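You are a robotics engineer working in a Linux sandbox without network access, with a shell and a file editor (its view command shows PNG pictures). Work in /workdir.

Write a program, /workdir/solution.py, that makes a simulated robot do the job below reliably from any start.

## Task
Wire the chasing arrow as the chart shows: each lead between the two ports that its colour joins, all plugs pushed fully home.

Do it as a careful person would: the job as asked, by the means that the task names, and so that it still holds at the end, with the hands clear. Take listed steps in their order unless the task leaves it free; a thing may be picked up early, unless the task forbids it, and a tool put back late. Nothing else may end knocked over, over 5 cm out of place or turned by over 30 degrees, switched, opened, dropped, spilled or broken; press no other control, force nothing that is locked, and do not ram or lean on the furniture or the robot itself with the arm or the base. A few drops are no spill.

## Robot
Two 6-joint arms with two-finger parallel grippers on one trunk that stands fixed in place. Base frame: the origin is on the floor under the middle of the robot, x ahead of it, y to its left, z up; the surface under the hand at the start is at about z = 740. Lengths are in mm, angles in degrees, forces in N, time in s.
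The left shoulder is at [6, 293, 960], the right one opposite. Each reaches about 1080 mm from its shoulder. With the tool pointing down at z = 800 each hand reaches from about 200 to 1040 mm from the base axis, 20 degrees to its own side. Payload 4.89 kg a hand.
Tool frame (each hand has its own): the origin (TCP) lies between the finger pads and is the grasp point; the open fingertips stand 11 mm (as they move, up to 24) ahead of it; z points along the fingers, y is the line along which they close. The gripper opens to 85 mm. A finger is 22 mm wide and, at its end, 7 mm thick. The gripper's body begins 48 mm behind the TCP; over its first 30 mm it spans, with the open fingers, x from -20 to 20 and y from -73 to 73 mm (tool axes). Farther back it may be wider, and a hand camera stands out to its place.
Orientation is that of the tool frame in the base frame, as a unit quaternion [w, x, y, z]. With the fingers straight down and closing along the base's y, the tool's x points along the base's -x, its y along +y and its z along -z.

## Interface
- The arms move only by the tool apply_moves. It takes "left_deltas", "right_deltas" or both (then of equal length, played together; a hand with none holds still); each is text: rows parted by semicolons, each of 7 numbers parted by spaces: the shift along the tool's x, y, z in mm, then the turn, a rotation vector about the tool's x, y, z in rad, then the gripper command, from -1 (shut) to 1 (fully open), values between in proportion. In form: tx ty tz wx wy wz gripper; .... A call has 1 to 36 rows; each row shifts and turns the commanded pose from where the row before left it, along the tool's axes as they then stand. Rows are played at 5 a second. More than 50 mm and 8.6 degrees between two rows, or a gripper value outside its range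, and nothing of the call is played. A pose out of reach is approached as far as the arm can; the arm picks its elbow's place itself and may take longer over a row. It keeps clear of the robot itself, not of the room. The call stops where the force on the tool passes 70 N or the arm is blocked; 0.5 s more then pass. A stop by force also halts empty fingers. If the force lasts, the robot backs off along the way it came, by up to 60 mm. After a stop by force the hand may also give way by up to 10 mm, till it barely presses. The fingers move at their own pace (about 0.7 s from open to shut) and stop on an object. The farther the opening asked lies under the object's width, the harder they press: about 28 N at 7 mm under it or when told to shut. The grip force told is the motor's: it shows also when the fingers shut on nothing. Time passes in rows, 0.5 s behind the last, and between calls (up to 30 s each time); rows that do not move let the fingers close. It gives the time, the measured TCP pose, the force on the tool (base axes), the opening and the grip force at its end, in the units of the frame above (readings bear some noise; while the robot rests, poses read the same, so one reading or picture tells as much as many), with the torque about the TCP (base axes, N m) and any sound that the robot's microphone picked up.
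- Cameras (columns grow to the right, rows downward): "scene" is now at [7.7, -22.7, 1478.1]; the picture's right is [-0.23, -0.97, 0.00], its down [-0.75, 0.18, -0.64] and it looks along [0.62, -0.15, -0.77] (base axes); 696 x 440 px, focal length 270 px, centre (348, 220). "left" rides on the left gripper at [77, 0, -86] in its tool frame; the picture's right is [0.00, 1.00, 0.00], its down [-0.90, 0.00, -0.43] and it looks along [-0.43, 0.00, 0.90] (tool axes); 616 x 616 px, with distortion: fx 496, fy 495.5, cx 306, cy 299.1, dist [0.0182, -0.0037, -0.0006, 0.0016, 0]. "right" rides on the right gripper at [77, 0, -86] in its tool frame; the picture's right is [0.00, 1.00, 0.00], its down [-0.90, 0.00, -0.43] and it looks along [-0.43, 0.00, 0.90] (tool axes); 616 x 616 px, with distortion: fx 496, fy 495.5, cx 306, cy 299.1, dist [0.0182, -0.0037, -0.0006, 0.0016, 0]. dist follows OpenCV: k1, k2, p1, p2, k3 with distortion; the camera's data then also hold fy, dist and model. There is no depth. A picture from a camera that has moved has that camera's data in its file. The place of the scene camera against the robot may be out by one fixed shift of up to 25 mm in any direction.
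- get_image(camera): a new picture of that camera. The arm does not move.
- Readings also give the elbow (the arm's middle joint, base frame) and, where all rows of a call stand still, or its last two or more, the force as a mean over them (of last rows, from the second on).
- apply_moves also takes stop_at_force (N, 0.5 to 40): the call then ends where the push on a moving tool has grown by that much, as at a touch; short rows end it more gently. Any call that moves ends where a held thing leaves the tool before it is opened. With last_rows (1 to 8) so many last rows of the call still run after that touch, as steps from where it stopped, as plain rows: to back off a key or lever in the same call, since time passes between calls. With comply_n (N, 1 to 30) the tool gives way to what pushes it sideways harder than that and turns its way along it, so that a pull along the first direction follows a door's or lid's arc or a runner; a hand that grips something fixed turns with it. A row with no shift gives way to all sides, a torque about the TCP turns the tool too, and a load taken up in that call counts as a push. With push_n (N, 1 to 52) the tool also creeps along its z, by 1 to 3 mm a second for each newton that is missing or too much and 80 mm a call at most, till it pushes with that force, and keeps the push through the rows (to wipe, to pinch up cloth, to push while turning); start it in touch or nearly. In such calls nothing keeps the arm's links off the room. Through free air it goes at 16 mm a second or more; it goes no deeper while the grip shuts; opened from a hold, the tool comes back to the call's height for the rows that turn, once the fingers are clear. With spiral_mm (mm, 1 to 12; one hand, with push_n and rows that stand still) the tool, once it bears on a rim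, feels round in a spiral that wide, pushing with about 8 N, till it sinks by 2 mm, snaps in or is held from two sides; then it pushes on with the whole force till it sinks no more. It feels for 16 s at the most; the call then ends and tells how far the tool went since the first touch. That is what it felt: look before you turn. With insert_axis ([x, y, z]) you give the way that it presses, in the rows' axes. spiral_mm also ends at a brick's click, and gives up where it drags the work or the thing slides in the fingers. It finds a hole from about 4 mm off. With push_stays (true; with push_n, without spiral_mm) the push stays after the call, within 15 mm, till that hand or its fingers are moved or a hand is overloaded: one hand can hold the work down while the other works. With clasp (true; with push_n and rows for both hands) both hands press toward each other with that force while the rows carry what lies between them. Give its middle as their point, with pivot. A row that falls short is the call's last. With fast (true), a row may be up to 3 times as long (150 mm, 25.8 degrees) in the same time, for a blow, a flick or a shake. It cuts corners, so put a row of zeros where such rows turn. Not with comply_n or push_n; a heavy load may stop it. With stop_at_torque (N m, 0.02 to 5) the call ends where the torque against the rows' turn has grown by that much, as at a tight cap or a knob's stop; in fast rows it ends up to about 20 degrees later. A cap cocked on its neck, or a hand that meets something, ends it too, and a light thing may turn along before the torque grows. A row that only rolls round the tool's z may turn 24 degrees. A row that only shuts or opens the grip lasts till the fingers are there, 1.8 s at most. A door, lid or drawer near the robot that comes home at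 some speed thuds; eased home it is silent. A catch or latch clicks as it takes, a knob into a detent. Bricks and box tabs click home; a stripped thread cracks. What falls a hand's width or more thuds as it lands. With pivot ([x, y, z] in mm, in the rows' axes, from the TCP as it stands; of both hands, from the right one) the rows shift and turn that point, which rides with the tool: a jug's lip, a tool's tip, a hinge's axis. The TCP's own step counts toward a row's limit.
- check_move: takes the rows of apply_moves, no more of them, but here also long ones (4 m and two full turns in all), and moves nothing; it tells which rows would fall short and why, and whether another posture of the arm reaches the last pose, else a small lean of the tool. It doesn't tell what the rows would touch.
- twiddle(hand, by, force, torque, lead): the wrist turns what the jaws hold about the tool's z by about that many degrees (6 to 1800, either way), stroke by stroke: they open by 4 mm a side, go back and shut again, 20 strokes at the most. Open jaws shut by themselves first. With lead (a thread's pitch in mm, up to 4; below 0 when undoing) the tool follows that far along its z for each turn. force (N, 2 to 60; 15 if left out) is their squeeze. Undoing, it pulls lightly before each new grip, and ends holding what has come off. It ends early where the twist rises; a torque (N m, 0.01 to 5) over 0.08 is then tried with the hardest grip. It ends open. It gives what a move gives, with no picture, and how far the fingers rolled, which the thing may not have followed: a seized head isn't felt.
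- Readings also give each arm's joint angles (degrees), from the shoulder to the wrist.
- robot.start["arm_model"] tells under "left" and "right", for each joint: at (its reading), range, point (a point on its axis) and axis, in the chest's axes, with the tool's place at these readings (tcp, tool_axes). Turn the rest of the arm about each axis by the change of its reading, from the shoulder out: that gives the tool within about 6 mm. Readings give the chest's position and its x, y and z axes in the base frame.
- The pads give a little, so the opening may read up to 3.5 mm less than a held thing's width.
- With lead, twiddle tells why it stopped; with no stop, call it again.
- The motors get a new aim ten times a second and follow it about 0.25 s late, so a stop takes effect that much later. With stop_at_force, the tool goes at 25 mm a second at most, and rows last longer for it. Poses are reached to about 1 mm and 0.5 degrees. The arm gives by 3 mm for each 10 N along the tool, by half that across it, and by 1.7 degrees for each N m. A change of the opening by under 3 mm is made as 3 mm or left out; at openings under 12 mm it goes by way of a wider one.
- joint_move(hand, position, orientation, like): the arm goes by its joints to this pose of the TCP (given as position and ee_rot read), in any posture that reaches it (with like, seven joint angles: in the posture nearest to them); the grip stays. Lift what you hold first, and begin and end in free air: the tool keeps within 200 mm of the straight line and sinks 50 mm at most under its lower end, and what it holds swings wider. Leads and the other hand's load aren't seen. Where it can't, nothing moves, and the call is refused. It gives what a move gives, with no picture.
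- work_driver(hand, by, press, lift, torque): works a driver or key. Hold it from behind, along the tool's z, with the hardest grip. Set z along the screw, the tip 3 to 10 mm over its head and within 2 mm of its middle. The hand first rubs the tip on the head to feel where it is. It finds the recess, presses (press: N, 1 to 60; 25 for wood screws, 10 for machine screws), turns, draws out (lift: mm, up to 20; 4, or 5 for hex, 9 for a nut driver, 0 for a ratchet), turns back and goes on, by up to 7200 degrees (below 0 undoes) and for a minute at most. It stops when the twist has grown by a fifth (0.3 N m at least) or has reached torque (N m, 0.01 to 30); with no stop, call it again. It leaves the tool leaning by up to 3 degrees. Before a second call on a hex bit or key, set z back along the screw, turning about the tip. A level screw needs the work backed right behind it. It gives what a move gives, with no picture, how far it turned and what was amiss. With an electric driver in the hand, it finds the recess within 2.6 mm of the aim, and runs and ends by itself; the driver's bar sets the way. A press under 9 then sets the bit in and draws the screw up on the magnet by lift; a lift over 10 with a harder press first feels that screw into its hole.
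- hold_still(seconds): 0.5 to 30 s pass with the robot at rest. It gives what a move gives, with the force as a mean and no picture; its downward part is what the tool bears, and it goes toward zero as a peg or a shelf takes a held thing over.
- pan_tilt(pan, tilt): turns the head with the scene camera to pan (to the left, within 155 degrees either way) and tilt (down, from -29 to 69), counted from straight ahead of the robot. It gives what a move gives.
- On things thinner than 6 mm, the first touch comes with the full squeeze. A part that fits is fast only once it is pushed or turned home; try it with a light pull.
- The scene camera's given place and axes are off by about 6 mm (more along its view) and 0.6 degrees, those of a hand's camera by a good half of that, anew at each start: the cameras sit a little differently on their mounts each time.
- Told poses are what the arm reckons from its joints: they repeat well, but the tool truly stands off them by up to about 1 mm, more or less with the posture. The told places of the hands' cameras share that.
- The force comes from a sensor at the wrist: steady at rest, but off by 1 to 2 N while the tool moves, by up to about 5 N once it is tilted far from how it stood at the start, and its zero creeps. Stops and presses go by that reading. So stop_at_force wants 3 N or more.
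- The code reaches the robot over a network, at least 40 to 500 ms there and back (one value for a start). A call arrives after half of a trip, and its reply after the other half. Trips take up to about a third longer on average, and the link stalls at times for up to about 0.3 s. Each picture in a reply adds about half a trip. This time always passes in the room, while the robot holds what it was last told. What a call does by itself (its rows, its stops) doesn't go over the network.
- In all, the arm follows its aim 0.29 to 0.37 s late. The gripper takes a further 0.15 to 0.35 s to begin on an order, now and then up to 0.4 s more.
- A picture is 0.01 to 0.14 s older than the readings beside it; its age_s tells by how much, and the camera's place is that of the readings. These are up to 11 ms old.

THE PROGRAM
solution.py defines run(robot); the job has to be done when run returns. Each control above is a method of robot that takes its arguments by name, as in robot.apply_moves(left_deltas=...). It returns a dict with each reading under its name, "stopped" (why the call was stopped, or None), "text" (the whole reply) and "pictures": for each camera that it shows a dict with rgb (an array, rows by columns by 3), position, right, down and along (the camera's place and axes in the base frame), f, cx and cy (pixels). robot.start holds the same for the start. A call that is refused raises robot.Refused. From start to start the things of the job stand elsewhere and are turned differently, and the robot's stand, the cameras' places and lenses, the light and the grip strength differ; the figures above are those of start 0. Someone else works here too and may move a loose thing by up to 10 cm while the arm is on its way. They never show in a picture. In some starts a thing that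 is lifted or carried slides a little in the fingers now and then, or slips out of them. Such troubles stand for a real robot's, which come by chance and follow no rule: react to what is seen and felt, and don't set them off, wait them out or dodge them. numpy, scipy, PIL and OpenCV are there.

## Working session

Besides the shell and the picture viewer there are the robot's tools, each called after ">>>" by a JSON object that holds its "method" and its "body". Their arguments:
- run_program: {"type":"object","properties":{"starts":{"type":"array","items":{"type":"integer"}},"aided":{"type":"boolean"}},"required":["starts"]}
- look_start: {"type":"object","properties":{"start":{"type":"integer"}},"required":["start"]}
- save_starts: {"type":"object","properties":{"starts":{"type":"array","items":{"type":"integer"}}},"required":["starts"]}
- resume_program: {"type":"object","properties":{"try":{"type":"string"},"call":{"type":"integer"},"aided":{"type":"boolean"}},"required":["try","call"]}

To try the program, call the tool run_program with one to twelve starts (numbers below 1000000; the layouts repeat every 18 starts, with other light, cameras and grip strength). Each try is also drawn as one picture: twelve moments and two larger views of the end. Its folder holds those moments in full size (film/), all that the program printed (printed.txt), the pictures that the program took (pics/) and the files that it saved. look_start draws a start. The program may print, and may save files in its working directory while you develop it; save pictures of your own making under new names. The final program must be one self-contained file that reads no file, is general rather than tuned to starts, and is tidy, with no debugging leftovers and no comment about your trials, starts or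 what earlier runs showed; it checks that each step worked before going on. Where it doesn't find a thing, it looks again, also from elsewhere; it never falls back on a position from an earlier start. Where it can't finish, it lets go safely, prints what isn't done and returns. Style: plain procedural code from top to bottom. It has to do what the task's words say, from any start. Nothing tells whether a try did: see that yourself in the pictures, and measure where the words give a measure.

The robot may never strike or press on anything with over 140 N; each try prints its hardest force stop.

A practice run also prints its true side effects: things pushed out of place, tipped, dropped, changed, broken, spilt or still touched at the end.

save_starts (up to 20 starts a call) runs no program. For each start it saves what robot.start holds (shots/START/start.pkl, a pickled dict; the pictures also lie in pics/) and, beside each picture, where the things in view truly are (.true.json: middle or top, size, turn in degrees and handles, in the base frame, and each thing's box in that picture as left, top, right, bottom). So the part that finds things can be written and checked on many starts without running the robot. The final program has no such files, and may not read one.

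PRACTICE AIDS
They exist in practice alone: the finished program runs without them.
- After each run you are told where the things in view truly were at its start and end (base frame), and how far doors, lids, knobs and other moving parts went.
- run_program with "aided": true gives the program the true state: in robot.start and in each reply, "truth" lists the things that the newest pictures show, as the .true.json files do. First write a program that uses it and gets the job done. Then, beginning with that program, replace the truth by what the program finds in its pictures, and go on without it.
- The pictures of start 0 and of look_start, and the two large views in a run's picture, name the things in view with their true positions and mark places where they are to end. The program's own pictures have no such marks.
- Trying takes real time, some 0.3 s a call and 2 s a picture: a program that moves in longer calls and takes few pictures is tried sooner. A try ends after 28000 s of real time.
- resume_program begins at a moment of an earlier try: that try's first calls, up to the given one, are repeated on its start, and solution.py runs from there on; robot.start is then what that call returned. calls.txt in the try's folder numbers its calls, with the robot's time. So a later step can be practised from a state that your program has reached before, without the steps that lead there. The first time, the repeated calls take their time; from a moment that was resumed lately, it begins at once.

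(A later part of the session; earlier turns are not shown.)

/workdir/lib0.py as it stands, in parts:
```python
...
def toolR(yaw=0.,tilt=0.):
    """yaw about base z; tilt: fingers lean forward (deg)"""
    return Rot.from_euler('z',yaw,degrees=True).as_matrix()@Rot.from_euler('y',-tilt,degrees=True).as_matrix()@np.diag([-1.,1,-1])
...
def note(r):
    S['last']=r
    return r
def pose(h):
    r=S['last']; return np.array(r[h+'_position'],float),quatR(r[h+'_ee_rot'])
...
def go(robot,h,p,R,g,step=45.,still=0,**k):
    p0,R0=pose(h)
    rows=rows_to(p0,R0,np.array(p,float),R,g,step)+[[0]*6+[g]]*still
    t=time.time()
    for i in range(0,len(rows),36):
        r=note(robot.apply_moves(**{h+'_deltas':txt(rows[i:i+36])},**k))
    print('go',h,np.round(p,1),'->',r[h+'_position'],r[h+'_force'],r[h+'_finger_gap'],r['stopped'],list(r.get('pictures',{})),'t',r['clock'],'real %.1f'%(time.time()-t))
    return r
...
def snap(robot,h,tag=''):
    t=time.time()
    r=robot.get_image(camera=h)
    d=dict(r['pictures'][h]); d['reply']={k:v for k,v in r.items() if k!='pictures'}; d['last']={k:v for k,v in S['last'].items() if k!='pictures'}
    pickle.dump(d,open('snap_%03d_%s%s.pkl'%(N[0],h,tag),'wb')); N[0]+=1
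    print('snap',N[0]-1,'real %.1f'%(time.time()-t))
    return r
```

View /workdir/v/a.png

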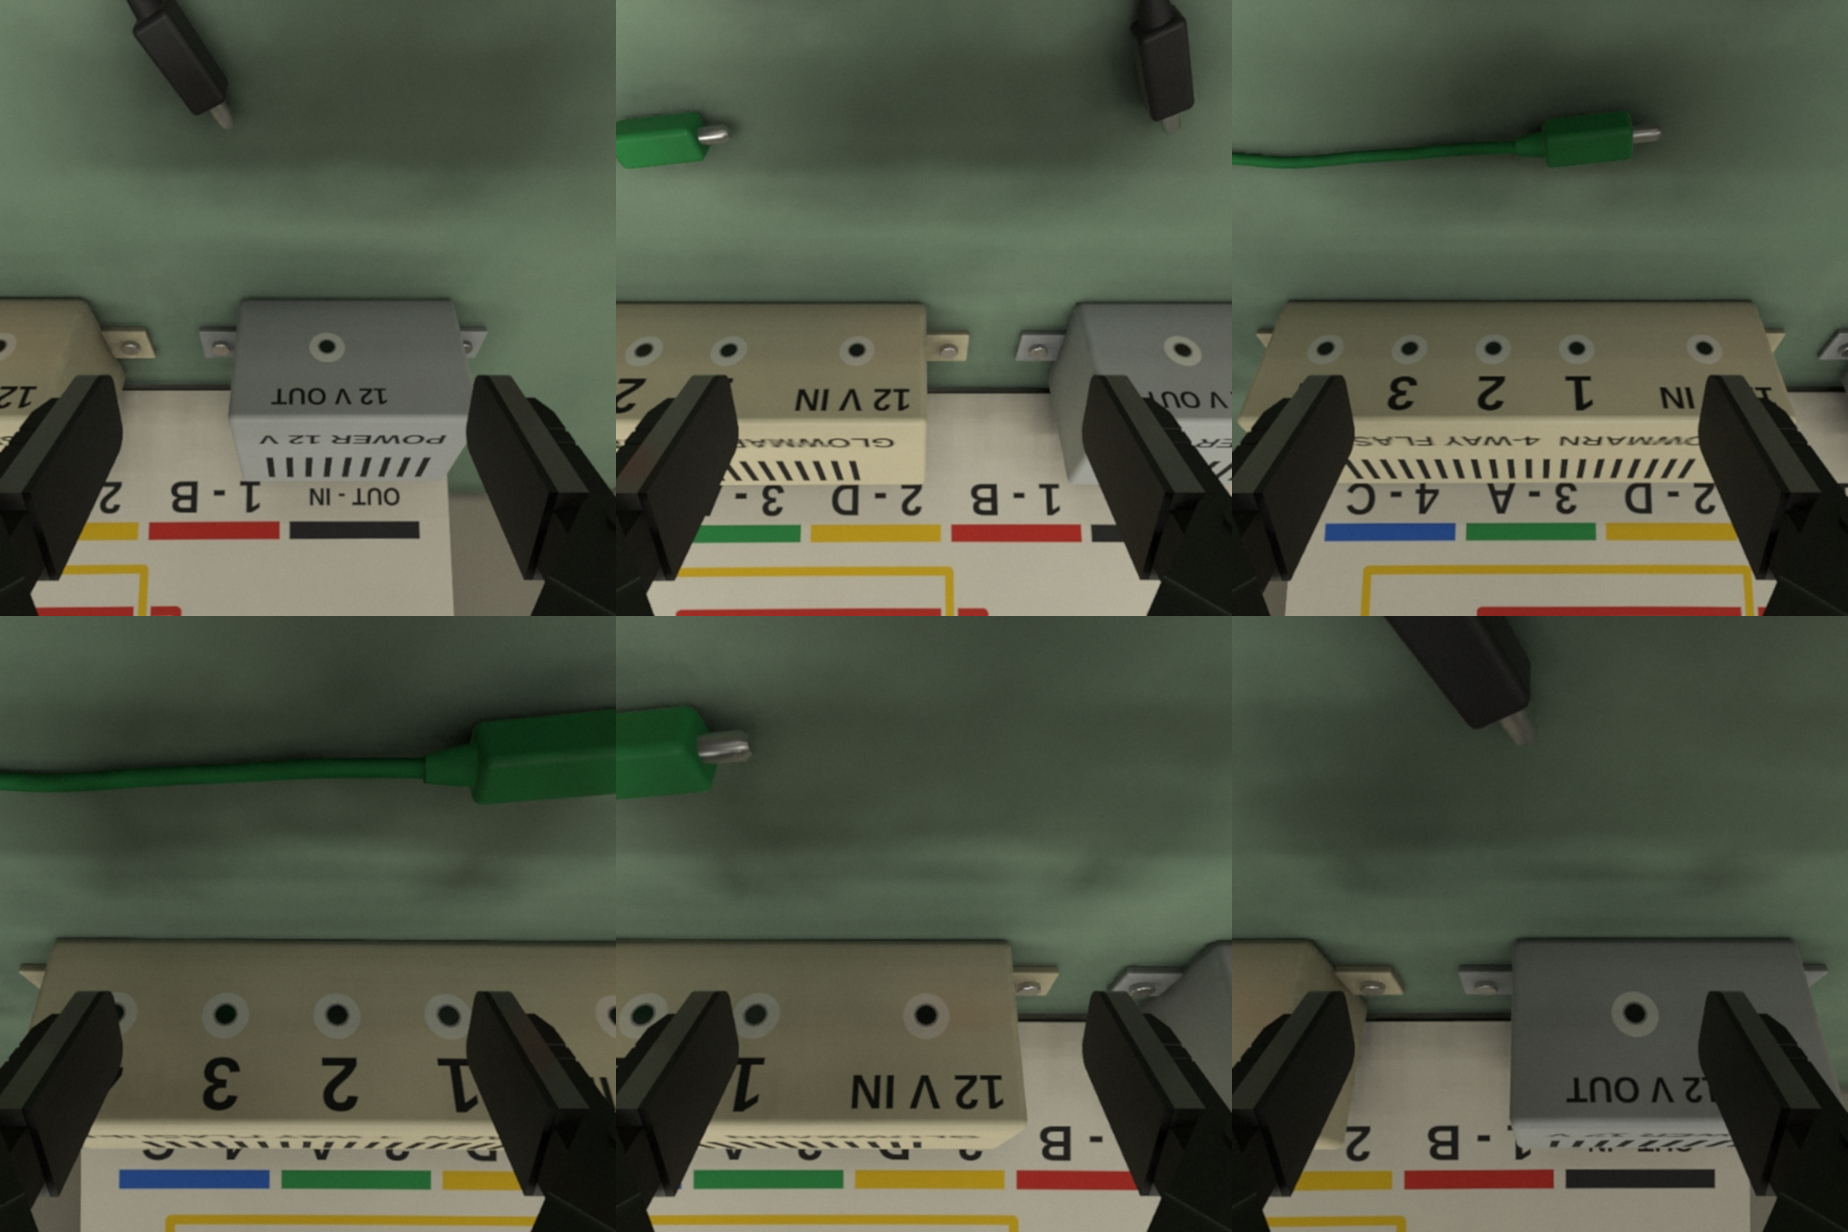

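View /workdir/v/b.png

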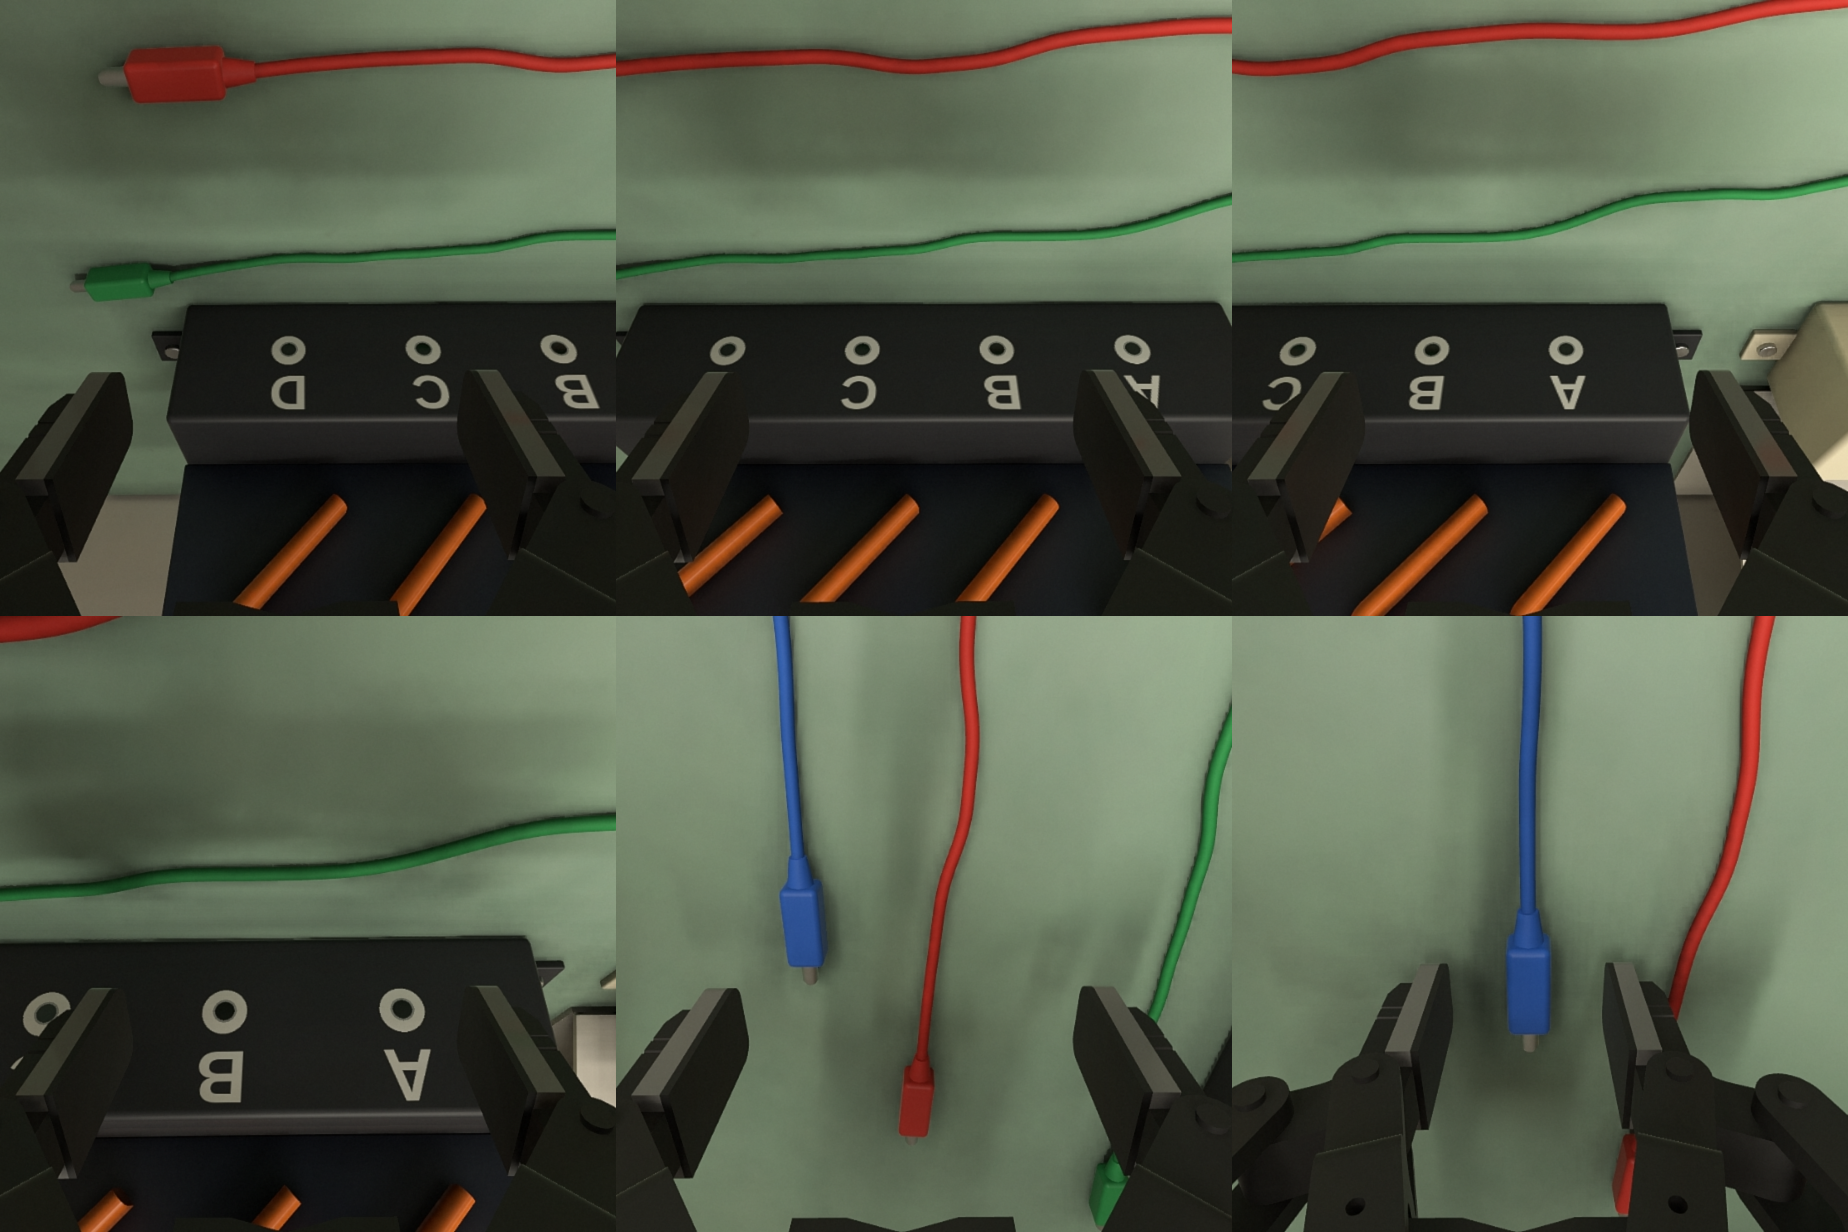

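```bash
cd /workdir; cat > geo.py <<'EOF'
import numpy as np, cv2, pickle, glob
def camR(c): return np.array([c['right'],c['down'],c['along']],float)
def K(c): return np.array([[c['f'],0,c['cx']],[0,c.get('fy',c['f']),c['cy']],[0,0,1.]])
def dist(c): return np.array(c.get('dist',np.zeros(5)),float)
def proj(c,P):
    P=np.asarray(P,float).reshape(-1,3); q=(P-c['position'])@camR(c).T
    return cv2.projectPoints(q,np.zeros(3),np.zeros(3),K(c),dist(c))[0].reshape(-1,2)
def rays(c,uv):
    n=cv2.undistortPoints(np.asarray(uv,float).reshape(-1,1,2),K(c),dist(c)).reshape(-1,2)
    d=np.c_[n,np.ones(len(n))]@camR(c); return d/np.linalg.norm(d,axis=1)[:,None]
def onz(c,uv,z):
    d=rays(c,uv); return c['position']+d*((z-c['position'][2])/d[:,2])[:,None]
def onx(c,uv,x):
    d=rays(c,uv); return c['position']+d*((x-c['position'][0])/d[:,0])[:,None]
def tri(cs,uvs):
    A=np.zeros((3,3));b=np.zeros(3)
    for c,uv in zip(cs,uvs):
        d=rays(c,uv)[0];M=np.eye(3)-np.outer(d,d);A+=M;b+=M@c['position']
    return np.linalg.solve(A,b)
def load(run): return [pickle.load(open(f,'rb')) for f in sorted(glob.glob(f'{run}/snap*.pkl'))]
EOF
python3 -c "
from geo import *
s=load('runs/003_start0')
def cen(c,u,v):
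    g=cv2.cvtColor(c['rgb'],cv2.COLOR_RGB2GRAY).astype(float)
    r=12
    for _ in range(3):
        u0,v0=int(round(u)),int(round(v))
        p=g[v0-r:v0+r+1,u0-r:u0+r+1]; yy,xx=np.mgrid[-r:r+1,-r:r+1]
        ring=np.percentile(p,80); w=np.clip((ring-p)/(ring-p.min())-.4,0,.3)*(xx**2+yy**2<r*r*.9)
        u=u0+(w*xx).sum()/w.sum(); v=v0+(w*yy).sum()/w.sum()
    return u,v
P={'OUT':[(1,326,346),(2,566,350),(7,402,398)],'IN':[(2,240,349),(3,472,348),(6,310,399)],'1':[(2,113,350),(3,344,348),(4,0,0),(5,449,399),(6,139,398)],'2':[(2,28,350),(3,261,348),(5,337,399),(6,27,399)],'3':[(3,177,348),(5,226,398)],'4':[(3,93,348)],
'D':[(8,288,350),(9,111,349)],'C':[(8,423,348),(9,246,349),(10,65,351)],'B':[(8,558,348),(9,380,349),(10,199,350),(11,224,395)],'A':[(9,516,349),(10,334,350),(11,402,394)]}
for k,l in P.items():
    l=[x for x in l if x[1]>0]
    uv=[cen(s[i],u,v) for i,u,v in l]
    if len(l)>1:
        X=tri([s[i] for i,_,_ in l],uv); print(k,X.round(1),[ (proj(s[i],X)[0]-u).round(1) for (i,_,_),u in zip(l,uv)])
    else: print(k,onz(s[l[0][0]],uv[0],760))
for i,uv in [(1,(326,299)),(1,(326,416)),(1,(326,482)),(3,(261,301)),(3,(261,418)),(8,(288,304)),(8,(288,420)),(8,(288,464))]:
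    print(i,uv,onz(s[i],uv,740).round(1),onx(s[i],uv,770).round(1), onz(s[i],uv,785).round(1))
c=s[14]
for uv in [(297,434),(297,418),(276,417),(318,417),(276,322),(318,322),(297,297)]: print(uv,onz(c,uv,746).round(1),onz(c,uv,752).round(1))
print(c['position'],c['last']['right_position'])
"

```

```text
OUT [762.3 141.3 765.6] [array([0.2, 0.1]), array([ 0.1, -0.1]), array([-0.4, -0. ])]
IN [762.5   1.4 765.4] [array([0.1, 0.4]), array([ 0.2, -0.3]), array([-0.5, -0.2])]
1 [762.2 -53.7 765.5] [array([0.3, 0.6]), array([ 0.1, -0.2]), array([ 0.1, -0.7]), array([-0.8,  0.3])]
2 [761.7 -89.6 765.6] [array([0.5, 0.5]), array([ 0.3, -0.3]), array([-0.3, -0.7]), array([-1.1,  0.5])]
3 [ 761.1 -125.5  766.1] [array([ 0.4, -0.1]), array([-0.5,  0.2])]
4 [[ 770.05759981 -166.28875876  760.        ]]
D [ 769.2 -488.1  762. ] [array([-0. ,  0.7]), array([ 0. , -0.7])]
C [ 768.8 -428.   762.2] [array([0.1, 1. ]), array([-0.1, -0.3]), array([ 0.1, -0.7])]
B [ 768.1 -368.   762.6] [array([0.8, 1.6]), array([0.2, 0.3]), array([-0.4, -0.2]), array([-0.5, -2.3])]
A [ 767.3 -308.4  763. ] [array([0.6, 0.6]), array([-0.7,  0.2]), array([ 0.2, -1.1])]
1 (326, 299) [[761.6 141.7 740. ]] [[770.  142.2 733.1]] [[706.6 138.4 785. ]]
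1 (326, 416) [[881.3 145.9 740. ]] [[770.  140.3 794.3]] [[789.1 141.3 785. ]]
1 (326, 482) [[1003.7  150.1  740. ]] [[770.  139.4 820.8]] [[873.5 144.2 785. ]]
3 (261, 301) [[761.3 -91.1 740. ]] [[770.  -92.1 732.9]] [[706.4 -84.6 785. ]]
3 (261, 418) [[881.3 -99.8 740. ]] [[770.  -88.7 794.5]] [[789.4 -90.6 785. ]]
8 (288, 304) [[ 763.9 -488.5  740. ]] [[ 770.  -488.8  735. ]] [[ 708.3 -486.   785. ]]
8 (288, 420) [[ 884.8 -491.9  740. ]] [[ 770.  -487.5  795.6]] [[ 791.9 -488.3  785. ]]
8 (288, 464) [[ 960.4 -494.   740. ]] [[ 770.  -487.1  813.7]] [[ 844.2 -489.8  785. ]]
(297, 434) [[ 603.6 -460.2  746. ]] [[ 603.  -455.1  752. ]]
(297, 418) [[ 602.9 -454.6  746. ]] [[ 602.3 -449.8  752. ]]
(276, 417) [[ 597.  -455.1  746. ]] [[ 596.8 -450.2  752. ]]
(318, 417) [[ 608.6 -453.4  746. ]] [[ 607.8 -448.7  752. ]]
(276, 322) [[ 593.7 -425.1  746. ]] [[ 593.6 -421.9  752. ]]
(318, 322) [[ 604.2 -423.6  746. ]] [[ 603.6 -420.5  752. ]]
(297, 297) [[ 598.  -417.4  746. ]] [[ 597.8 -414.6  752. ]]
[ 593.2 -365.2  857.3] [604.0, -440.6, 771.0]
```

```bash
cd /workdir; cat lib0.py > solution.py; cat >> solution.py <<'EOF'
def G(mm): return mm/42.5-1
def tr(robot,h):
    r=snap(robot,h)
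    for t in r.get('truth',[]):
        if 'plug' in t['name']: print('   ',t['name'],t['centre'],t['yaw'],t['tilt'])
def run(robot):
    note(robot.start)
    h='left'
    go(robot,h,[580,0,790],toolR(0,0),G(14))
    r=go(robot,h,[580,0,755],toolR(0,0),G(14),step=3,stop_at_force=4); print(r['text'])
    go(robot,h,[580,0,800],toolR(0,0),G(26))
    T=15
    R=toolR(97,T); c=np.array([677,-51,746.]); d=np.array([np.cos(np.radians(97)),np.sin(np.radians(97)),0])
    tip=c-d*2; tip[2]=741+11*np.sin(np.radians(T))
    p=tip-R[:,2]*24
    off=R.T@(c-p); print('off',off)
    go(robot,h,p+[0,0,40],R,G(26)); tr(robot,h)
    go(robot,h,p,R,G(26),step=10,still=1); tr(robot,h)
    r=go(robot,h,p,R,-1,still=4); print(r['text']); tr(robot,h)
    go(robot,h,p+[0,0,40],R,-1,step=15); tr(robot,h)
    port=np.array([765,-125.5,764.]); R=toolR(0,T)
    def at(x): return port+[x-23,0,0]-R@off
    go(robot,h,at(-30)+[0,0,20],R,-1,step=20); tr(robot,h)
    go(robot,h,at(-10),R,-1,step=20,still=1); tr(robot,h)
    go(robot,'right',[640,-330,900],toolR(80,0),1)
    go(robot,'right',[730,-240,790],toolR(90,40),1); tr(robot,'right')
    for x in np.arange(-4,15,1.5):
        r=go(robot,h,at(x),R,-1,still=2); print(r['left_wrist_torque'],[l for l in r['text'].split('\n') if 'sound' in l or 'click' in l])
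        if r['left_force'][0]<-25: break
    tr(robot,h); tr(robot,'right')
EOF
```

```text
(no output)
```

>>> {"method": "run_program", "body": {"starts": [0], "aided": true}}

```text
start 0: the program ran to its end; ended at 42 s after 26 calls; force stops 0; side effects: arrow green lead a is still touched; arrow sign is still touched; picture: runs/004_start0/film.png
truly, at the start (base frame, mm): yellow lead middle [474.0, -157.0, 742.0]; yellow plug middle [446.0, 97.0, 746.0], turned 7.0 degrees; yellow plug middle [503.0, -412.0, 746.0], turned -174.0 degrees; blue lead middle [567.0, -188.0, 742.0]; blue plug middle [531.0, 66.0, 746.0], turned 9.0 degrees; blue plug middle [604.0, -441.0, 746.0], turned -172.0 degrees; red lead middle [638.0, -259.0, 742.0]; red plug middle [627.0, -3.0, 746.0], turned 3.0 degrees; red plug middle [651.0, -515.0, 746.0], turned -178.0 degrees; green lead middle [711.0, -305.0, 742.0]; green plug middle [677.0, -51.0, 746.0], turned 7.0 degrees; green plug middle [744.0, -559.0, 746.0], turned -172.0 degrees; black lead middle [546.0, 118.0, 742.0]; black plug middle [611.0, 181.0, 746.0], turned -62.0 degrees; black plug middle [653.0, 101.0, 746.0], turned -62.0 degrees
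truly, at the end (base frame, mm): yellow lead middle [474.0, -157.0, 742.0]; yellow plug middle [446.0, 97.0, 746.0], turned 7.0 degrees; yellow plug middle [503.0, -412.0, 746.0], turned -174.0 degrees; blue lead middle [567.0, -188.0, 742.0]; blue plug middle [531.0, 66.0, 746.0], turned 9.0 degrees; blue plug middle [604.0, -441.0, 746.0], turned -172.0 degrees; red lead middle [638.0, -259.0, 742.0]; red plug middle [627.0, -3.0, 746.0], turned 3.0 degrees; red plug middle [651.0, -515.0, 746.0], turned -178.0 degrees; green lead middle [690.0, -313.0, 746.0]; green plug middle [742.0, -125.0, 765.0], turned -90.0 degrees; black lead middle [546.0, 118.0, 742.0]; black plug middle [611.0, 181.0, 746.0], turned -62.0 degrees; black plug middle [653.0, 101.0, 746.0], turned -62.0 degrees; wiring chart middle [941.0, 7.0, 873.0], turned -90.0 degrees
90
    red plug [627.0, -3.0, 746.0] 3.0 90
    red plug [651.0, -515.0, 746.0] -178.0 90
    green plug [733.0, -126.0, 764.0] -90.0 90
    green plug [744.0, -556.0, 746.0] -173.0 90
    black plug [611.0, 181.0, 746.0] -62.0 90
    black plug [653.0, 101.0, 746.0] -62.0 90
go right [ 640 -330  900] -> [640.4, -329.5, 899.9] [-0.2, 0.5, 0.2] 85.1 None [] t 28.2 real 2.2
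go right [ 730 -240  790] -> [729.7, -241.8, 798.4] [-6.3, -3.3, 18.1] 82.6 None [] t 30.4 real 2.6
snap 6 real 2.0
    yellow plug [446.0, 97.0, 746.0] 7.0 90
    yellow plug [503.0, -412.0, 746.0] -174.0 90
    blue plug [531.0, 66.0, 746.0] 9.0 91
    blue plug [604.0, -441.0, 746.0] -172.0 90
    red plug [627.0, -3.0, 746.0] 3.0 90
    red plug [651.0, -515.0, 746.0] -178.0 90
    green plug [732.0, -125.0, 764.0] -90.0 90
    black plug [611.0, 181.0, 746.0] -62.0 90
    black plug [653.0, 101.0, 746.0] -62.0 90
go left [ 729.8 -125.5  785. ] -> [729.8, -125.1, 785.1] [0.0, -0.3, 1.2] 12.2 None [] t 32.5 real 2.0
[0.04, 0.06, 0.0] []
go left [ 731.3 -125.5  785. ] -> [731.4, -125.6, 785.1] [-0.2, -0.1, 1.7] 12.2 None [] t 34.1 real 1.9
[0.01, 0.05, 0.0] []
go left [ 732.8 -125.5  785. ] -> [732.3, -125.6, 785.0] [0.1, 0.2, 1.3] 12.2 None [] t 35.8 real 2.3
[-0.02, 0.08, -0.02] []
go left [ 734.3 -125.5  785. ] -> [732.9, -125.7, 785.5] [-5.4, -0.3, 3.0] 12.2 None [] t 37.4 real 1.9
[0.0, 0.07, -0.01] []
go left [ 735.8 -125.5  785. ] -> [733.0, -125.8, 785.8] [-14.0, 1.4, 4.7] 12.2 None [] t 39.0 real 1.5
[-0.01, 0.28, 0.02] []
go left [ 737.3 -125.5  785. ] -> [733.2, -125.9, 785.7] [-26.4, 3.9, 7.9] 12.2 None [] t 40.6 real 1.6
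[0.1, 0.44, 0.12] []
snap 7 real 1.5
    yellow plug [446.0, 97.0, 746.0] 7.0 90
    yellow plug [503.0, -412.0, 746.0] -174.0 90
    blue plug [531.0, 66.0, 746.0] 9.0 91
    blue plug [604.0, -441.0, 746.0] -172.0 90
    red plug [627.0, -3.0, 746.0] 3.0 90
    red plug [651.0, -515.0, 746.0] -178.0 90
    green plug [742.0, -125.0, 765.0] -90.0 90
    black plug [611.0, 181.0, 746.0] -62.0 90
    black plug [653.0, 101.0, 746.0] -62.0 90
snap 8 real 1.5
    yellow plug [446.0, 97.0, 746.0] 7.0 90
    yellow plug [503.0, -412.0, 746.0] -174.0 90
    blue plug [531.0, 66.0, 746.0] 9.0 91
    blue plug [604.0, -441.0, 746.0] -172.0 90
    red plug [627.0, -3.0, 746.0] 3.0 90
    red plug [651.0, -515.0, 746.0] -178.0 90
    green plug [742.0, -125.0, 765.0] -90.0 90
    black plug [611.0, 181.0, 746.0] -62.0 90
    black plug [653.0, 101.0, 746.0] -62.0 90
```

```bash
cd /workdir; grep -v "plug \[" runs/004_start0/printed.txt | grep -v "^right_\|^chest\|^head" | head -60; grep "green plug" runs/004_start0/printed.txt; python3 -c "
from geo import *
s=load('runs/004_start0')
ims=[x['rgb'][:,:,::-1] for x in s]
cv2.imwrite('v/a.png',np.vstack([np.hstack(ims[2:5]),np.hstack([ims[5],ims[7],ims[8]])]))
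"
```

```text
go left [580   0 790] -> [580.3, 0.2, 790.4] [0.5, 0.1, 1.0] 14.1 None [] t 2.3 real 1.2
go left [580   0 755] -> [580.5, 0.3, 763.9] [0.5, -0.6, 1.7] 14.1 stopped in row 11 (left hand): the force on the tool changed by as much as was asked; the commanded pose now lies on the row's line, as far along as the tool got [] t 5.4 real 1.3
clock: 5.4
left_position: [580.5, 0.3, 763.9]
left_ee_rot: [0.002, 0.001, 1.0, 0.0]
left_force: [0.5, -0.6, 1.7]
left_wrist_torque: [0.08, 0.07, 0.0]
left_finger_gap: 14.1
left_gripper_force: 0.1
left_joint angles: [27.4, 40.6, 0.0, 94.3, 135.2, 90.1, 27.3]
left_elbow: [303.1, 287.1, 1282.1]
left joints allow a turn about the tool's z of: [200.0, -140.0]
stopped in row 11 (left hand): the force on the tool changed by as much as was asked; the commanded pose now lies on the row's line, as far along as the tool got
go left [580   0 800] -> [579.4, 0.4, 800.0] [0.2, 0.5, 0.4] 25.9 None [] t 7.4 real 1.1
off [-2.48908660e+00 -6.27884666e-14  2.24380090e+01]
go left [678.  -59.2 807. ] -> [678.0, -59.4, 806.7] [-0.6, -0.3, 1.2] 25.9 None [] t 11.1 real 1.5
snap 0 real 1.1
go left [678.  -59.2 767. ] -> [678.0, -59.7, 767.3] [-0.4, -0.5, 1.8] 25.9 None [] t 13.6 real 0.9
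snap 1 real 0.9
go left [678.  -59.2 767. ] -> [678.0, -58.6, 767.3] [-0.4, -0.7, 2.0] 12.2 None [] t 16.0 real 1.4
clock: 16.0
left_position: [678.0, -58.6, 767.3]
left_ee_rot: [-0.085, 0.744, -0.656, -0.098]
left_force: [-0.4, -0.7, 2.0]
left_mean force: [-0.39, -0.62, 1.71]
left_wrist_torque: [0.0, -0.06, -0.01]
left_finger_gap: 12.2
left_gripper_force: 28.4
left_joint angles: [31.5, 58.4, 0.0, 56.5, 105.4, 101.5, 129.6]
left_elbow: [364.9, 225.1, 1183.1]
left joints allow a turn about the tool's z of: [300.0, -40.0]
snap 2 real 1.0
go left [678.  -59.2 807. ] -> [677.7, -59.4, 806.3] [-1.0, -0.3, 1.1] 12.2 None [] t 18.2 real 2.2
snap 3 real 1.1
go left [ 703.8 -125.5  805. ] -> [704.5, -125.1, 805.9] [-0.1, -0.2, 0.8] 12.2 None [] t 22.4 real 5.3
snap 4 real 1.4
go left [ 723.8 -125.5  785. ] -> [723.6, -126.1, 785.2] [0.2, 0.2, 1.4] 12.2 None [] t 24.5 real 1.8
snap 5 real 0.9
go right [ 640 -330  900] -> [640.4, -329.5, 899.9] [-0.2, 0.5, 0.2] 85.1 None [] t 28.2 real 2.2
go right [ 730 -240  790] -> [729.7, -241.8, 798.4] [-6.3, -3.3, 18.1] 82.6 None [] t 30.4 real 2.6
snap 6 real 2.0
go left [ 729.8 -125.5  785. ] -> [729.8, -125.1, 785.1] [0.0, -0.3, 1.2] 12.2 None [] t 32.5 real 2.0
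[0.04, 0.06, 0.0] []
go left [ 731.3 -125.5  785. ] -> [731.4, -125.6, 785.1] [-0.2, -0.1, 1.7] 12.2 None [] t 34.1 real 1.9
[0.01, 0.05, 0.0] []
go left [ 732.8 -125.5  785. ] -> [732.3, -125.6, 785.0] [0.1, 0.2, 1.3] 12.2 None [] t 35.8 real 2.3
[-0.02, 0.08, -0.02] []
go left [ 734.3 -125.5  785. ] -> [732.9, -125.7, 785.5] [-5.4, -0.3, 3.0] 12.2 None [] t 37.4 real 1.9
[0.0, 0.07, -0.01] []
go left [ 735.8 -125.5  785. ] -> [733.0, -125.8, 785.8] [-14.0, 1.4, 4.7] 12.2 None [] t 39.0 real 1.5
[-0.01, 0.28, 0.02] []
go left [ 737.3 -125.5  785. ] -> [733.2, -125.9, 785.7] [-26.4, 3.9, 7.9] 12.2 None [] t 40.6 real 1.6
[0.1, 0.44, 0.12] []
snap 7 real 1.5
snap 8 real 1.5
    green plug [677.0, -51.0, 746.0] 7.0 90
    green plug [744.0, -559.0, 746.0] -172.0 90
    green plug [677.0, -51.0, 746.0] 7.0 90
    green plug [744.0, -559.0, 746.0] -172.0 90
    green plug [678.0, -50.0, 746.0] 7.0 90
    green plug [744.0, -559.0, 746.0] -172.0 90
    green plug [678.0, -51.0, 785.0] 7.0 90
    green plug [744.0, -556.0, 746.0] -173.0 90
    green plug [713.0, -125.0, 785.0] -90.0 90
    green plug [744.0, -556.0, 746.0] -173.0 90
    green plug [733.0, -126.0, 764.0] -90.0 90
    green plug [744.0, -556.0, 746.0] -173.0 90
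    green plug [732.0, -125.0, 764.0] -90.0 90
    green plug [742.0, -125.0, 765.0] -90.0 90
    green plug [742.0, -125.0, 765.0] -90.0 90
```

View /workdir/v/a.png

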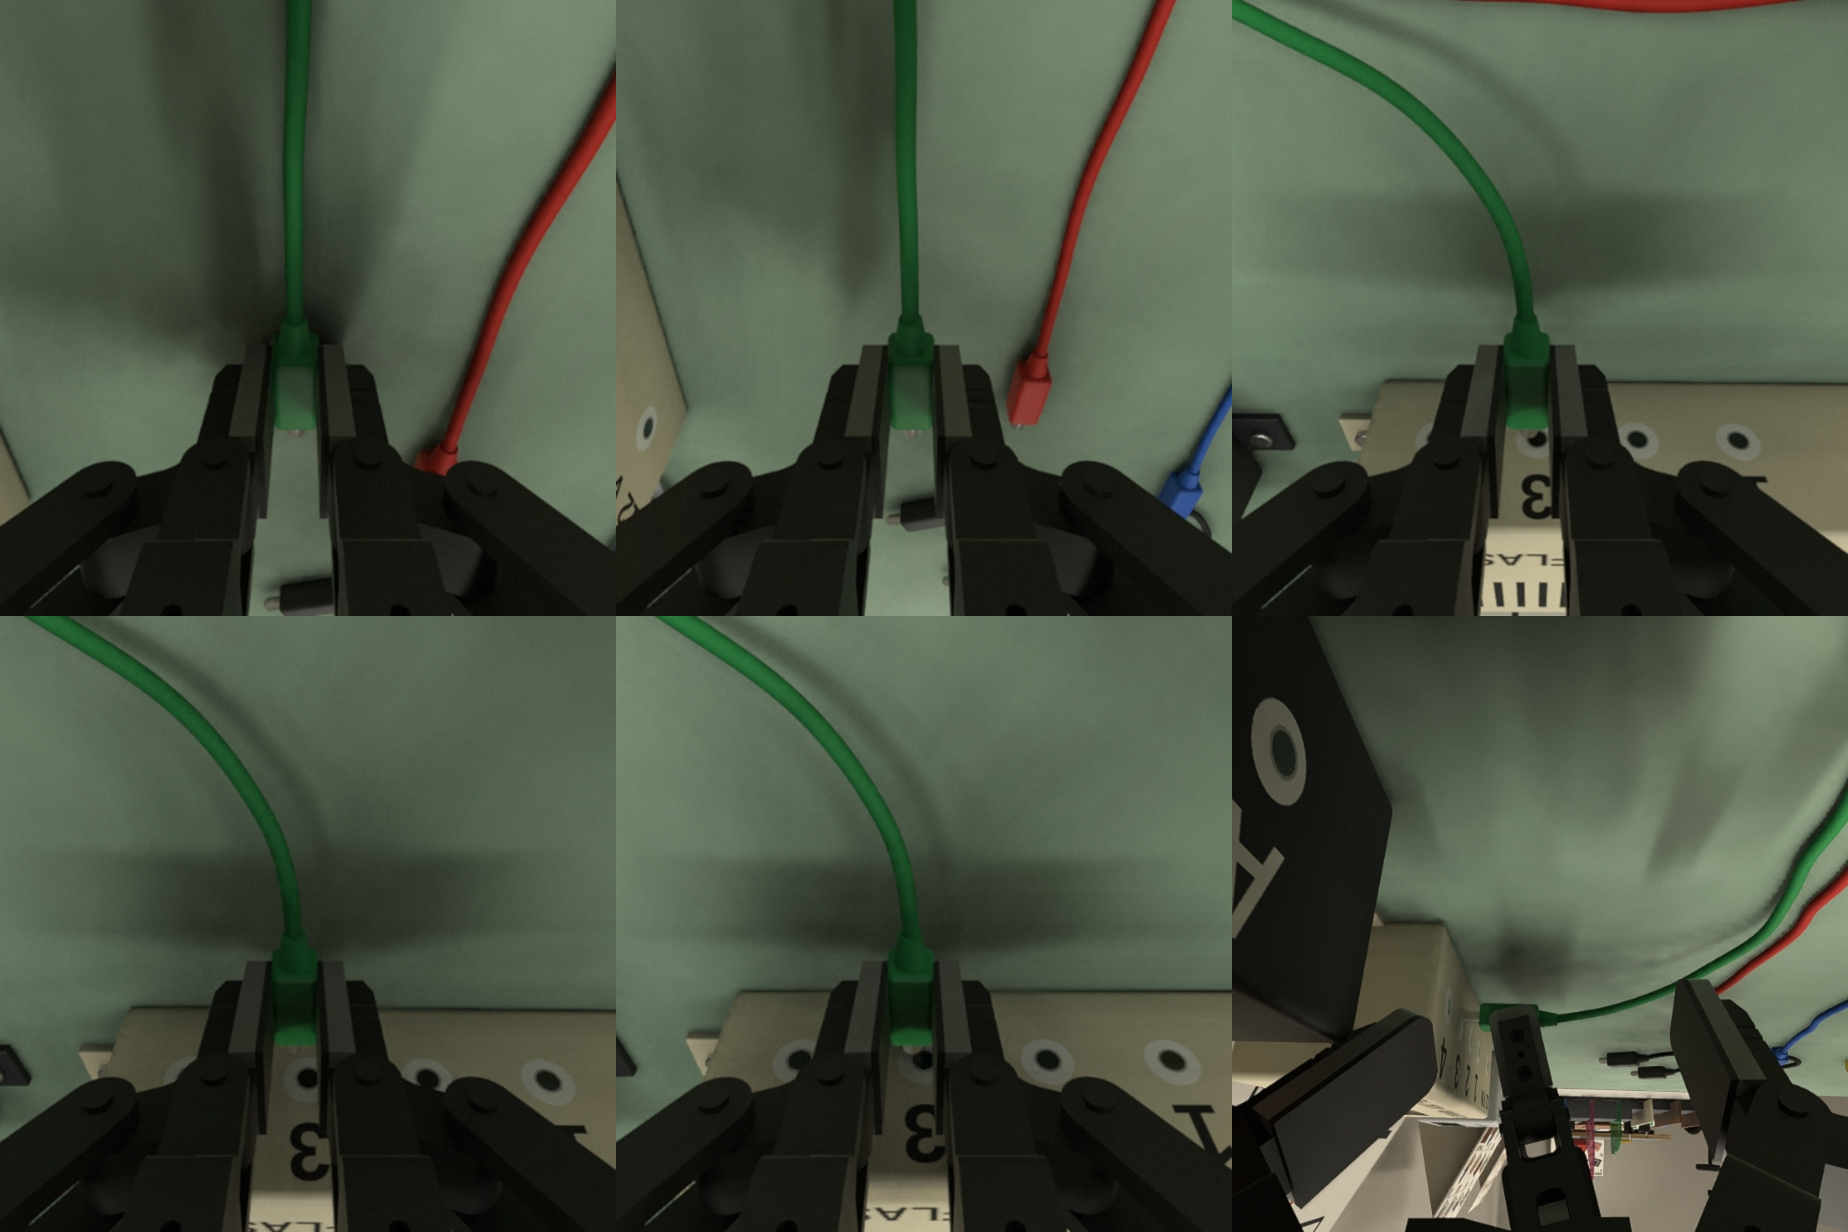

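View /workdir/runs/004_start0/film.png

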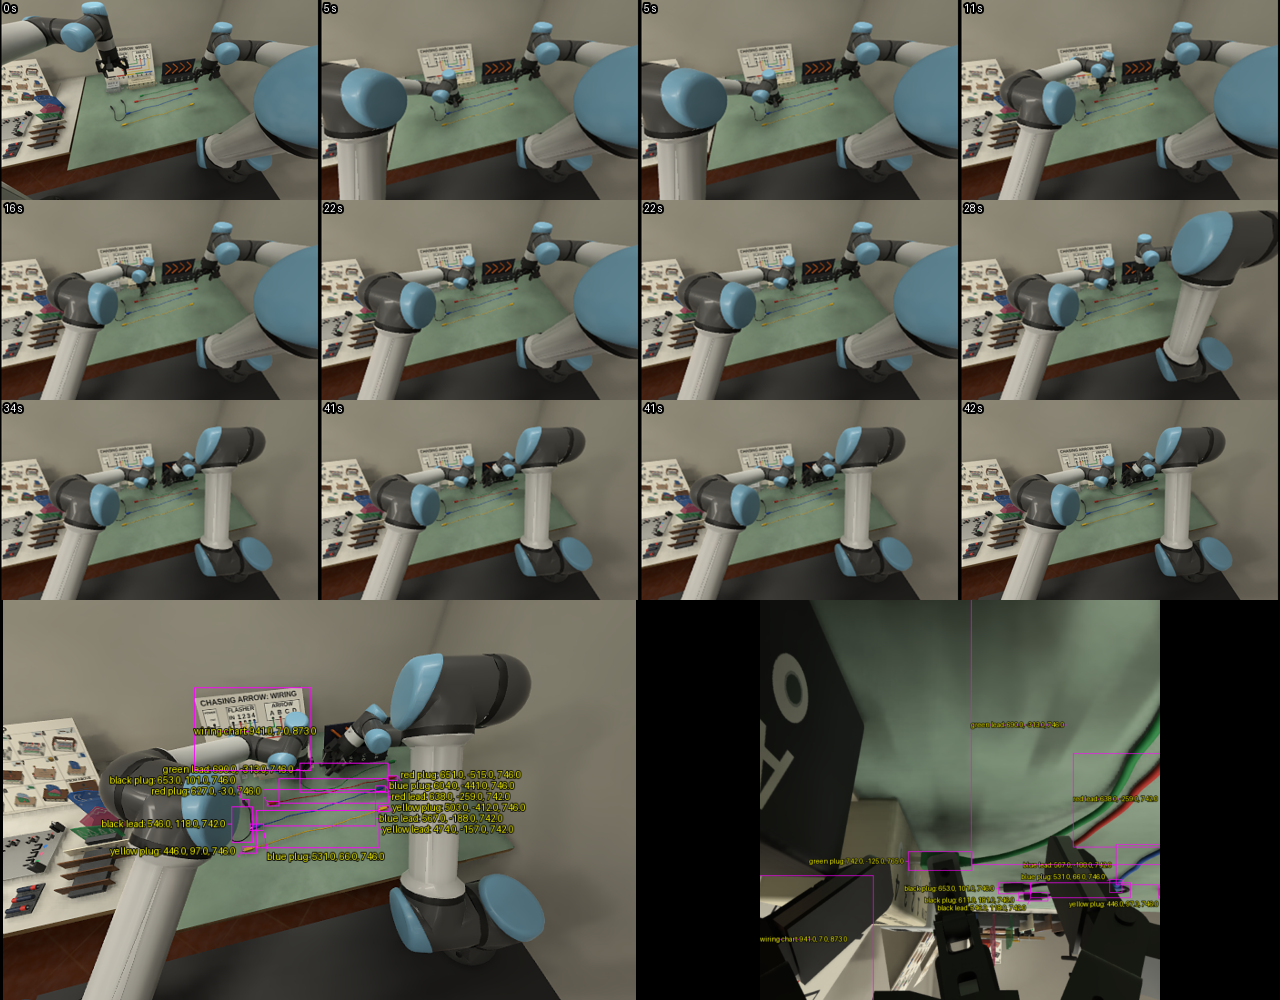

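```bash
cd /workdir; cat runs/004_start0/calls.txt | tr '\n' ';'; cat lib0.py > solution.py; cat >> solution.py <<'EOF'
def G(mm): return mm/42.5-1
def tr(robot,h):
    r=snap(robot,h)
    for t in r.get('truth',[]):
        if 'green plug' in t['name']: print('   ',t['name'],t['centre'],t['yaw'],t['tilt'])
def run(robot):
    print(robot.start.keys())
    note(robot.hold_still(seconds=0.5))
    h='left'
    R=toolR(0,15)
    p=np.array([723.8,-122.3,785.])
    go(robot,h,p,R,-1,still=2); tr(robot,h)
    for x in np.arange(7,28,1.):
        r=go(robot,h,p+[x,0,0],R,-1,still=2); print(r['left_wrist_torque'],[k for k in r if 'sound' in k], [l for l in r['text'].split('\n') if 'sound' in l or 'click' in l])
        if r['left_force'][0]<-35: break
    tr(robot,h)
    p,_=pose(h)
    go(robot,h,p,R,-1,still=2);tr(robot,h)
    go(robot,h,p,R,G(22),still=4);tr(robot,h)
    go(robot,h,p+[-10,0,30],R,G(22));tr(robot,h)
    go(robot,h,p+[-10,0,40],R,G(70));tr(robot,h)
    go(robot,h,p+[-10,-10,40],toolR(40,10),G(70));tr(robot,h)
EOF
```

```text
1 2.3 s apply_moves;2 5.4 s apply_moves;3 7.4 s apply_moves;4 11.1 s apply_moves;5 11.4 s get_image;6 13.6 s apply_moves;7 13.9 s get_image;8 16.0 s apply_moves;9 16.3 s get_image;10 18.2 s apply_moves;11 18.6 s get_image;12 22.4 s apply_moves;13 22.7 s get_image;14 24.5 s apply_moves;15 24.8 s get_image;16 28.2 s apply_moves;17 30.4 s apply_moves;18 30.7 s get_image;19 32.5 s apply_moves;20 34.1 s apply_moves;21 35.8 s apply_moves;22 37.4 s apply_moves;23 39.0 s apply_moves;24 40.6 s apply_moves;25 41.0 s get_image;26 41.5 s get_image;
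```

>>> {"method": "resume_program", "body": {"try": "runs/004_start0", "call": 14, "aided": true}}

```text
start 0: the program ran to its end; ended at 74 s after 34 calls; force stops 0; side effects: none; picture: runs/005_start0/film.png
truly, at the start (base frame, mm): yellow lead middle [474.0, -157.0, 742.0]; yellow plug middle [446.0, 97.0, 746.0], turned 7.0 degrees; yellow plug middle [503.0, -412.0, 746.0], turned -174.0 degrees; blue lead middle [567.0, -188.0, 742.0]; blue plug middle [531.0, 66.0, 746.0], turned 9.0 degrees; blue plug middle [604.0, -441.0, 746.0], turned -172.0 degrees; red lead middle [638.0, -259.0, 742.0]; red plug middle [627.0, -3.0, 746.0], turned 3.0 degrees; red plug middle [651.0, -515.0, 746.0], turned -178.0 degrees; green lead middle [711.0, -305.0, 742.0]; green plug middle [677.0, -51.0, 746.0], turned 7.0 degrees; green plug middle [744.0, -559.0, 746.0], turned -172.0 degrees; black lead middle [546.0, 118.0, 742.0]; black plug middle [611.0, 181.0, 746.0], turned -62.0 degrees; black plug middle [653.0, 101.0, 746.0], turned -62.0 degrees
truly, at the end (base frame, mm): yellow lead middle [474.0, -157.0, 742.0]; yellow plug middle [446.0, 97.0, 746.0], turned 7.0 degrees; yellow plug middle [503.0, -412.0, 746.0], turned -174.0 degrees; blue lead middle [567.0, -188.0, 742.0]; blue plug middle [531.0, 66.0, 746.0], turned 9.0 degrees; blue plug middle [604.0, -441.0, 746.0], turned -172.0 degrees; red lead middle [638.0, -259.0, 742.0]; red plug middle [627.0, -3.0, 746.0], turned 3.0 degrees; red plug middle [651.0, -515.0, 746.0], turned -178.0 degrees; green lead middle [688.0, -315.0, 742.0]; green plug middle [742.0, -110.0, 746.0], turned -62.0 degrees; green plug middle [744.0, -556.0, 746.0], turned -172.0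 degrees; black lead middle [546.0, 118.0, 742.0]; wiring chart middle [941.0, 7.0, 873.0], turned -90.0 degrees
al 1.6
[-0.04, 0.64, 0.0] [] []
go left [ 741.8 -122.3  785. ] -> [742.4, -122.6, 785.7] [-28.0, -1.0, -1.0] 12.2 None [] t 47.5 real 2.4
[0.0, 0.68, 0.0] [] []
go left [ 742.8 -122.3  785. ] -> [742.6, -122.6, 785.9] [-27.7, -1.1, 1.7] 12.2 None [] t 49.1 real 1.8
[-0.03, 0.68, -0.03] [] []
go left [ 743.8 -122.3  785. ] -> [743.4, -122.5, 786.3] [-29.1, -1.1, 3.2] 12.2 None [] t 50.7 real 1.6
[0.04, 0.59, -0.01] [] []
go left [ 744.8 -122.3  785. ] -> [744.4, -122.6, 786.1] [-30.3, -1.9, 4.7] 12.2 None [] t 52.3 real 1.6
[-0.06, 0.55, -0.04] [] []
go left [ 745.8 -122.3  785. ] -> [747.1, -123.0, 785.9] [-28.2, -1.9, 5.1] 12.2 None [] t 53.9 real 2.1
[-0.03, 0.5, -0.13] [] []
go left [ 746.8 -122.3  785. ] -> [747.1, -122.9, 786.0] [-28.0, -4.1, 6.9] 12.2 None [] t 55.5 real 1.4
[-0.1, 0.48, -0.02] [] []
go left [ 747.8 -122.3  785. ] -> [747.0, -123.1, 785.9] [-28.3, -4.5, 8.1] 12.2 None [] t 57.1 real 1.4
[-0.2, 0.56, -0.17] [] []
go left [ 748.8 -122.3  785. ] -> [747.1, -123.0, 786.0] [-34.8, -5.9, 10.2] 12.2 None [] t 58.8 real 1.5
[-0.09, 0.62, -0.12] [] []
go left [ 749.8 -122.3  785. ] -> [747.2, -123.0, 786.0] [-41.0, -5.1, 12.7] 12.2 None [] t 60.4 real 2.0
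[-0.1, 0.71, -0.11] [] []
snap 1 real 1.2
    green plug [742.0, -122.0, 766.0] -90.0 85
    green plug [744.0, -556.0, 746.0] -172.0 90
go left [ 747.2 -123.   786. ] -> [747.2, -123.0, 786.0] [-40.7, -5.1, 12.8] 12.2 None [] t 62.5 real 1.8
snap 2 real 1.2
    green plug [742.0, -122.0, 766.0] -90.0 85
    green plug [744.0, -556.0, 746.0] -172.0 90
go left [ 747.2 -123.   786. ] -> [747.2, -120.6, 785.1] [-41.1, -1.7, 10.3] 19.8 None [] t 66.6 real 3.0
snap 3 real 1.1
    green plug [742.0, -110.0, 746.0] -62.0 90
    green plug [744.0, -556.0, 746.0] -172.0 90
go left [ 737.2 -123.   816. ] -> [746.7, -118.7, 807.7] [-1.3, 0.9, 1.4] 22.4 stopped in row 1 (left hand): the held thing left the tool; the commanded pose is now the measured one [] t 68.7 real 0.8
snap 4 real 0.9
    green plug [742.0, -110.0, 746.0] -62.0 90
    green plug [744.0, -556.0, 746.0] -172.0 90
go left [ 737.2 -123.   826. ] -> [737.2, -123.2, 825.5] [-0.3, 0.3, 1.4] 70.4 None [] t 71.0 real 1.1
snap 5 real 0.9
    green plug [742.0, -110.0, 746.0] -62.0 90
    green plug [744.0, -556.0, 746.0] -172.0 90
go left [ 737.2 -133.   826. ] -> [736.7, -133.0, 826.0] [-0.6, -1.0, 2.2] 70.4 None [] t 73.8 real 1.1
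snap 6 real 1.1
    green plug [742.0, -110.0, 746.0] -62.0 90
    green plug [744.0, -556.0, 746.0] -172.0 90
```

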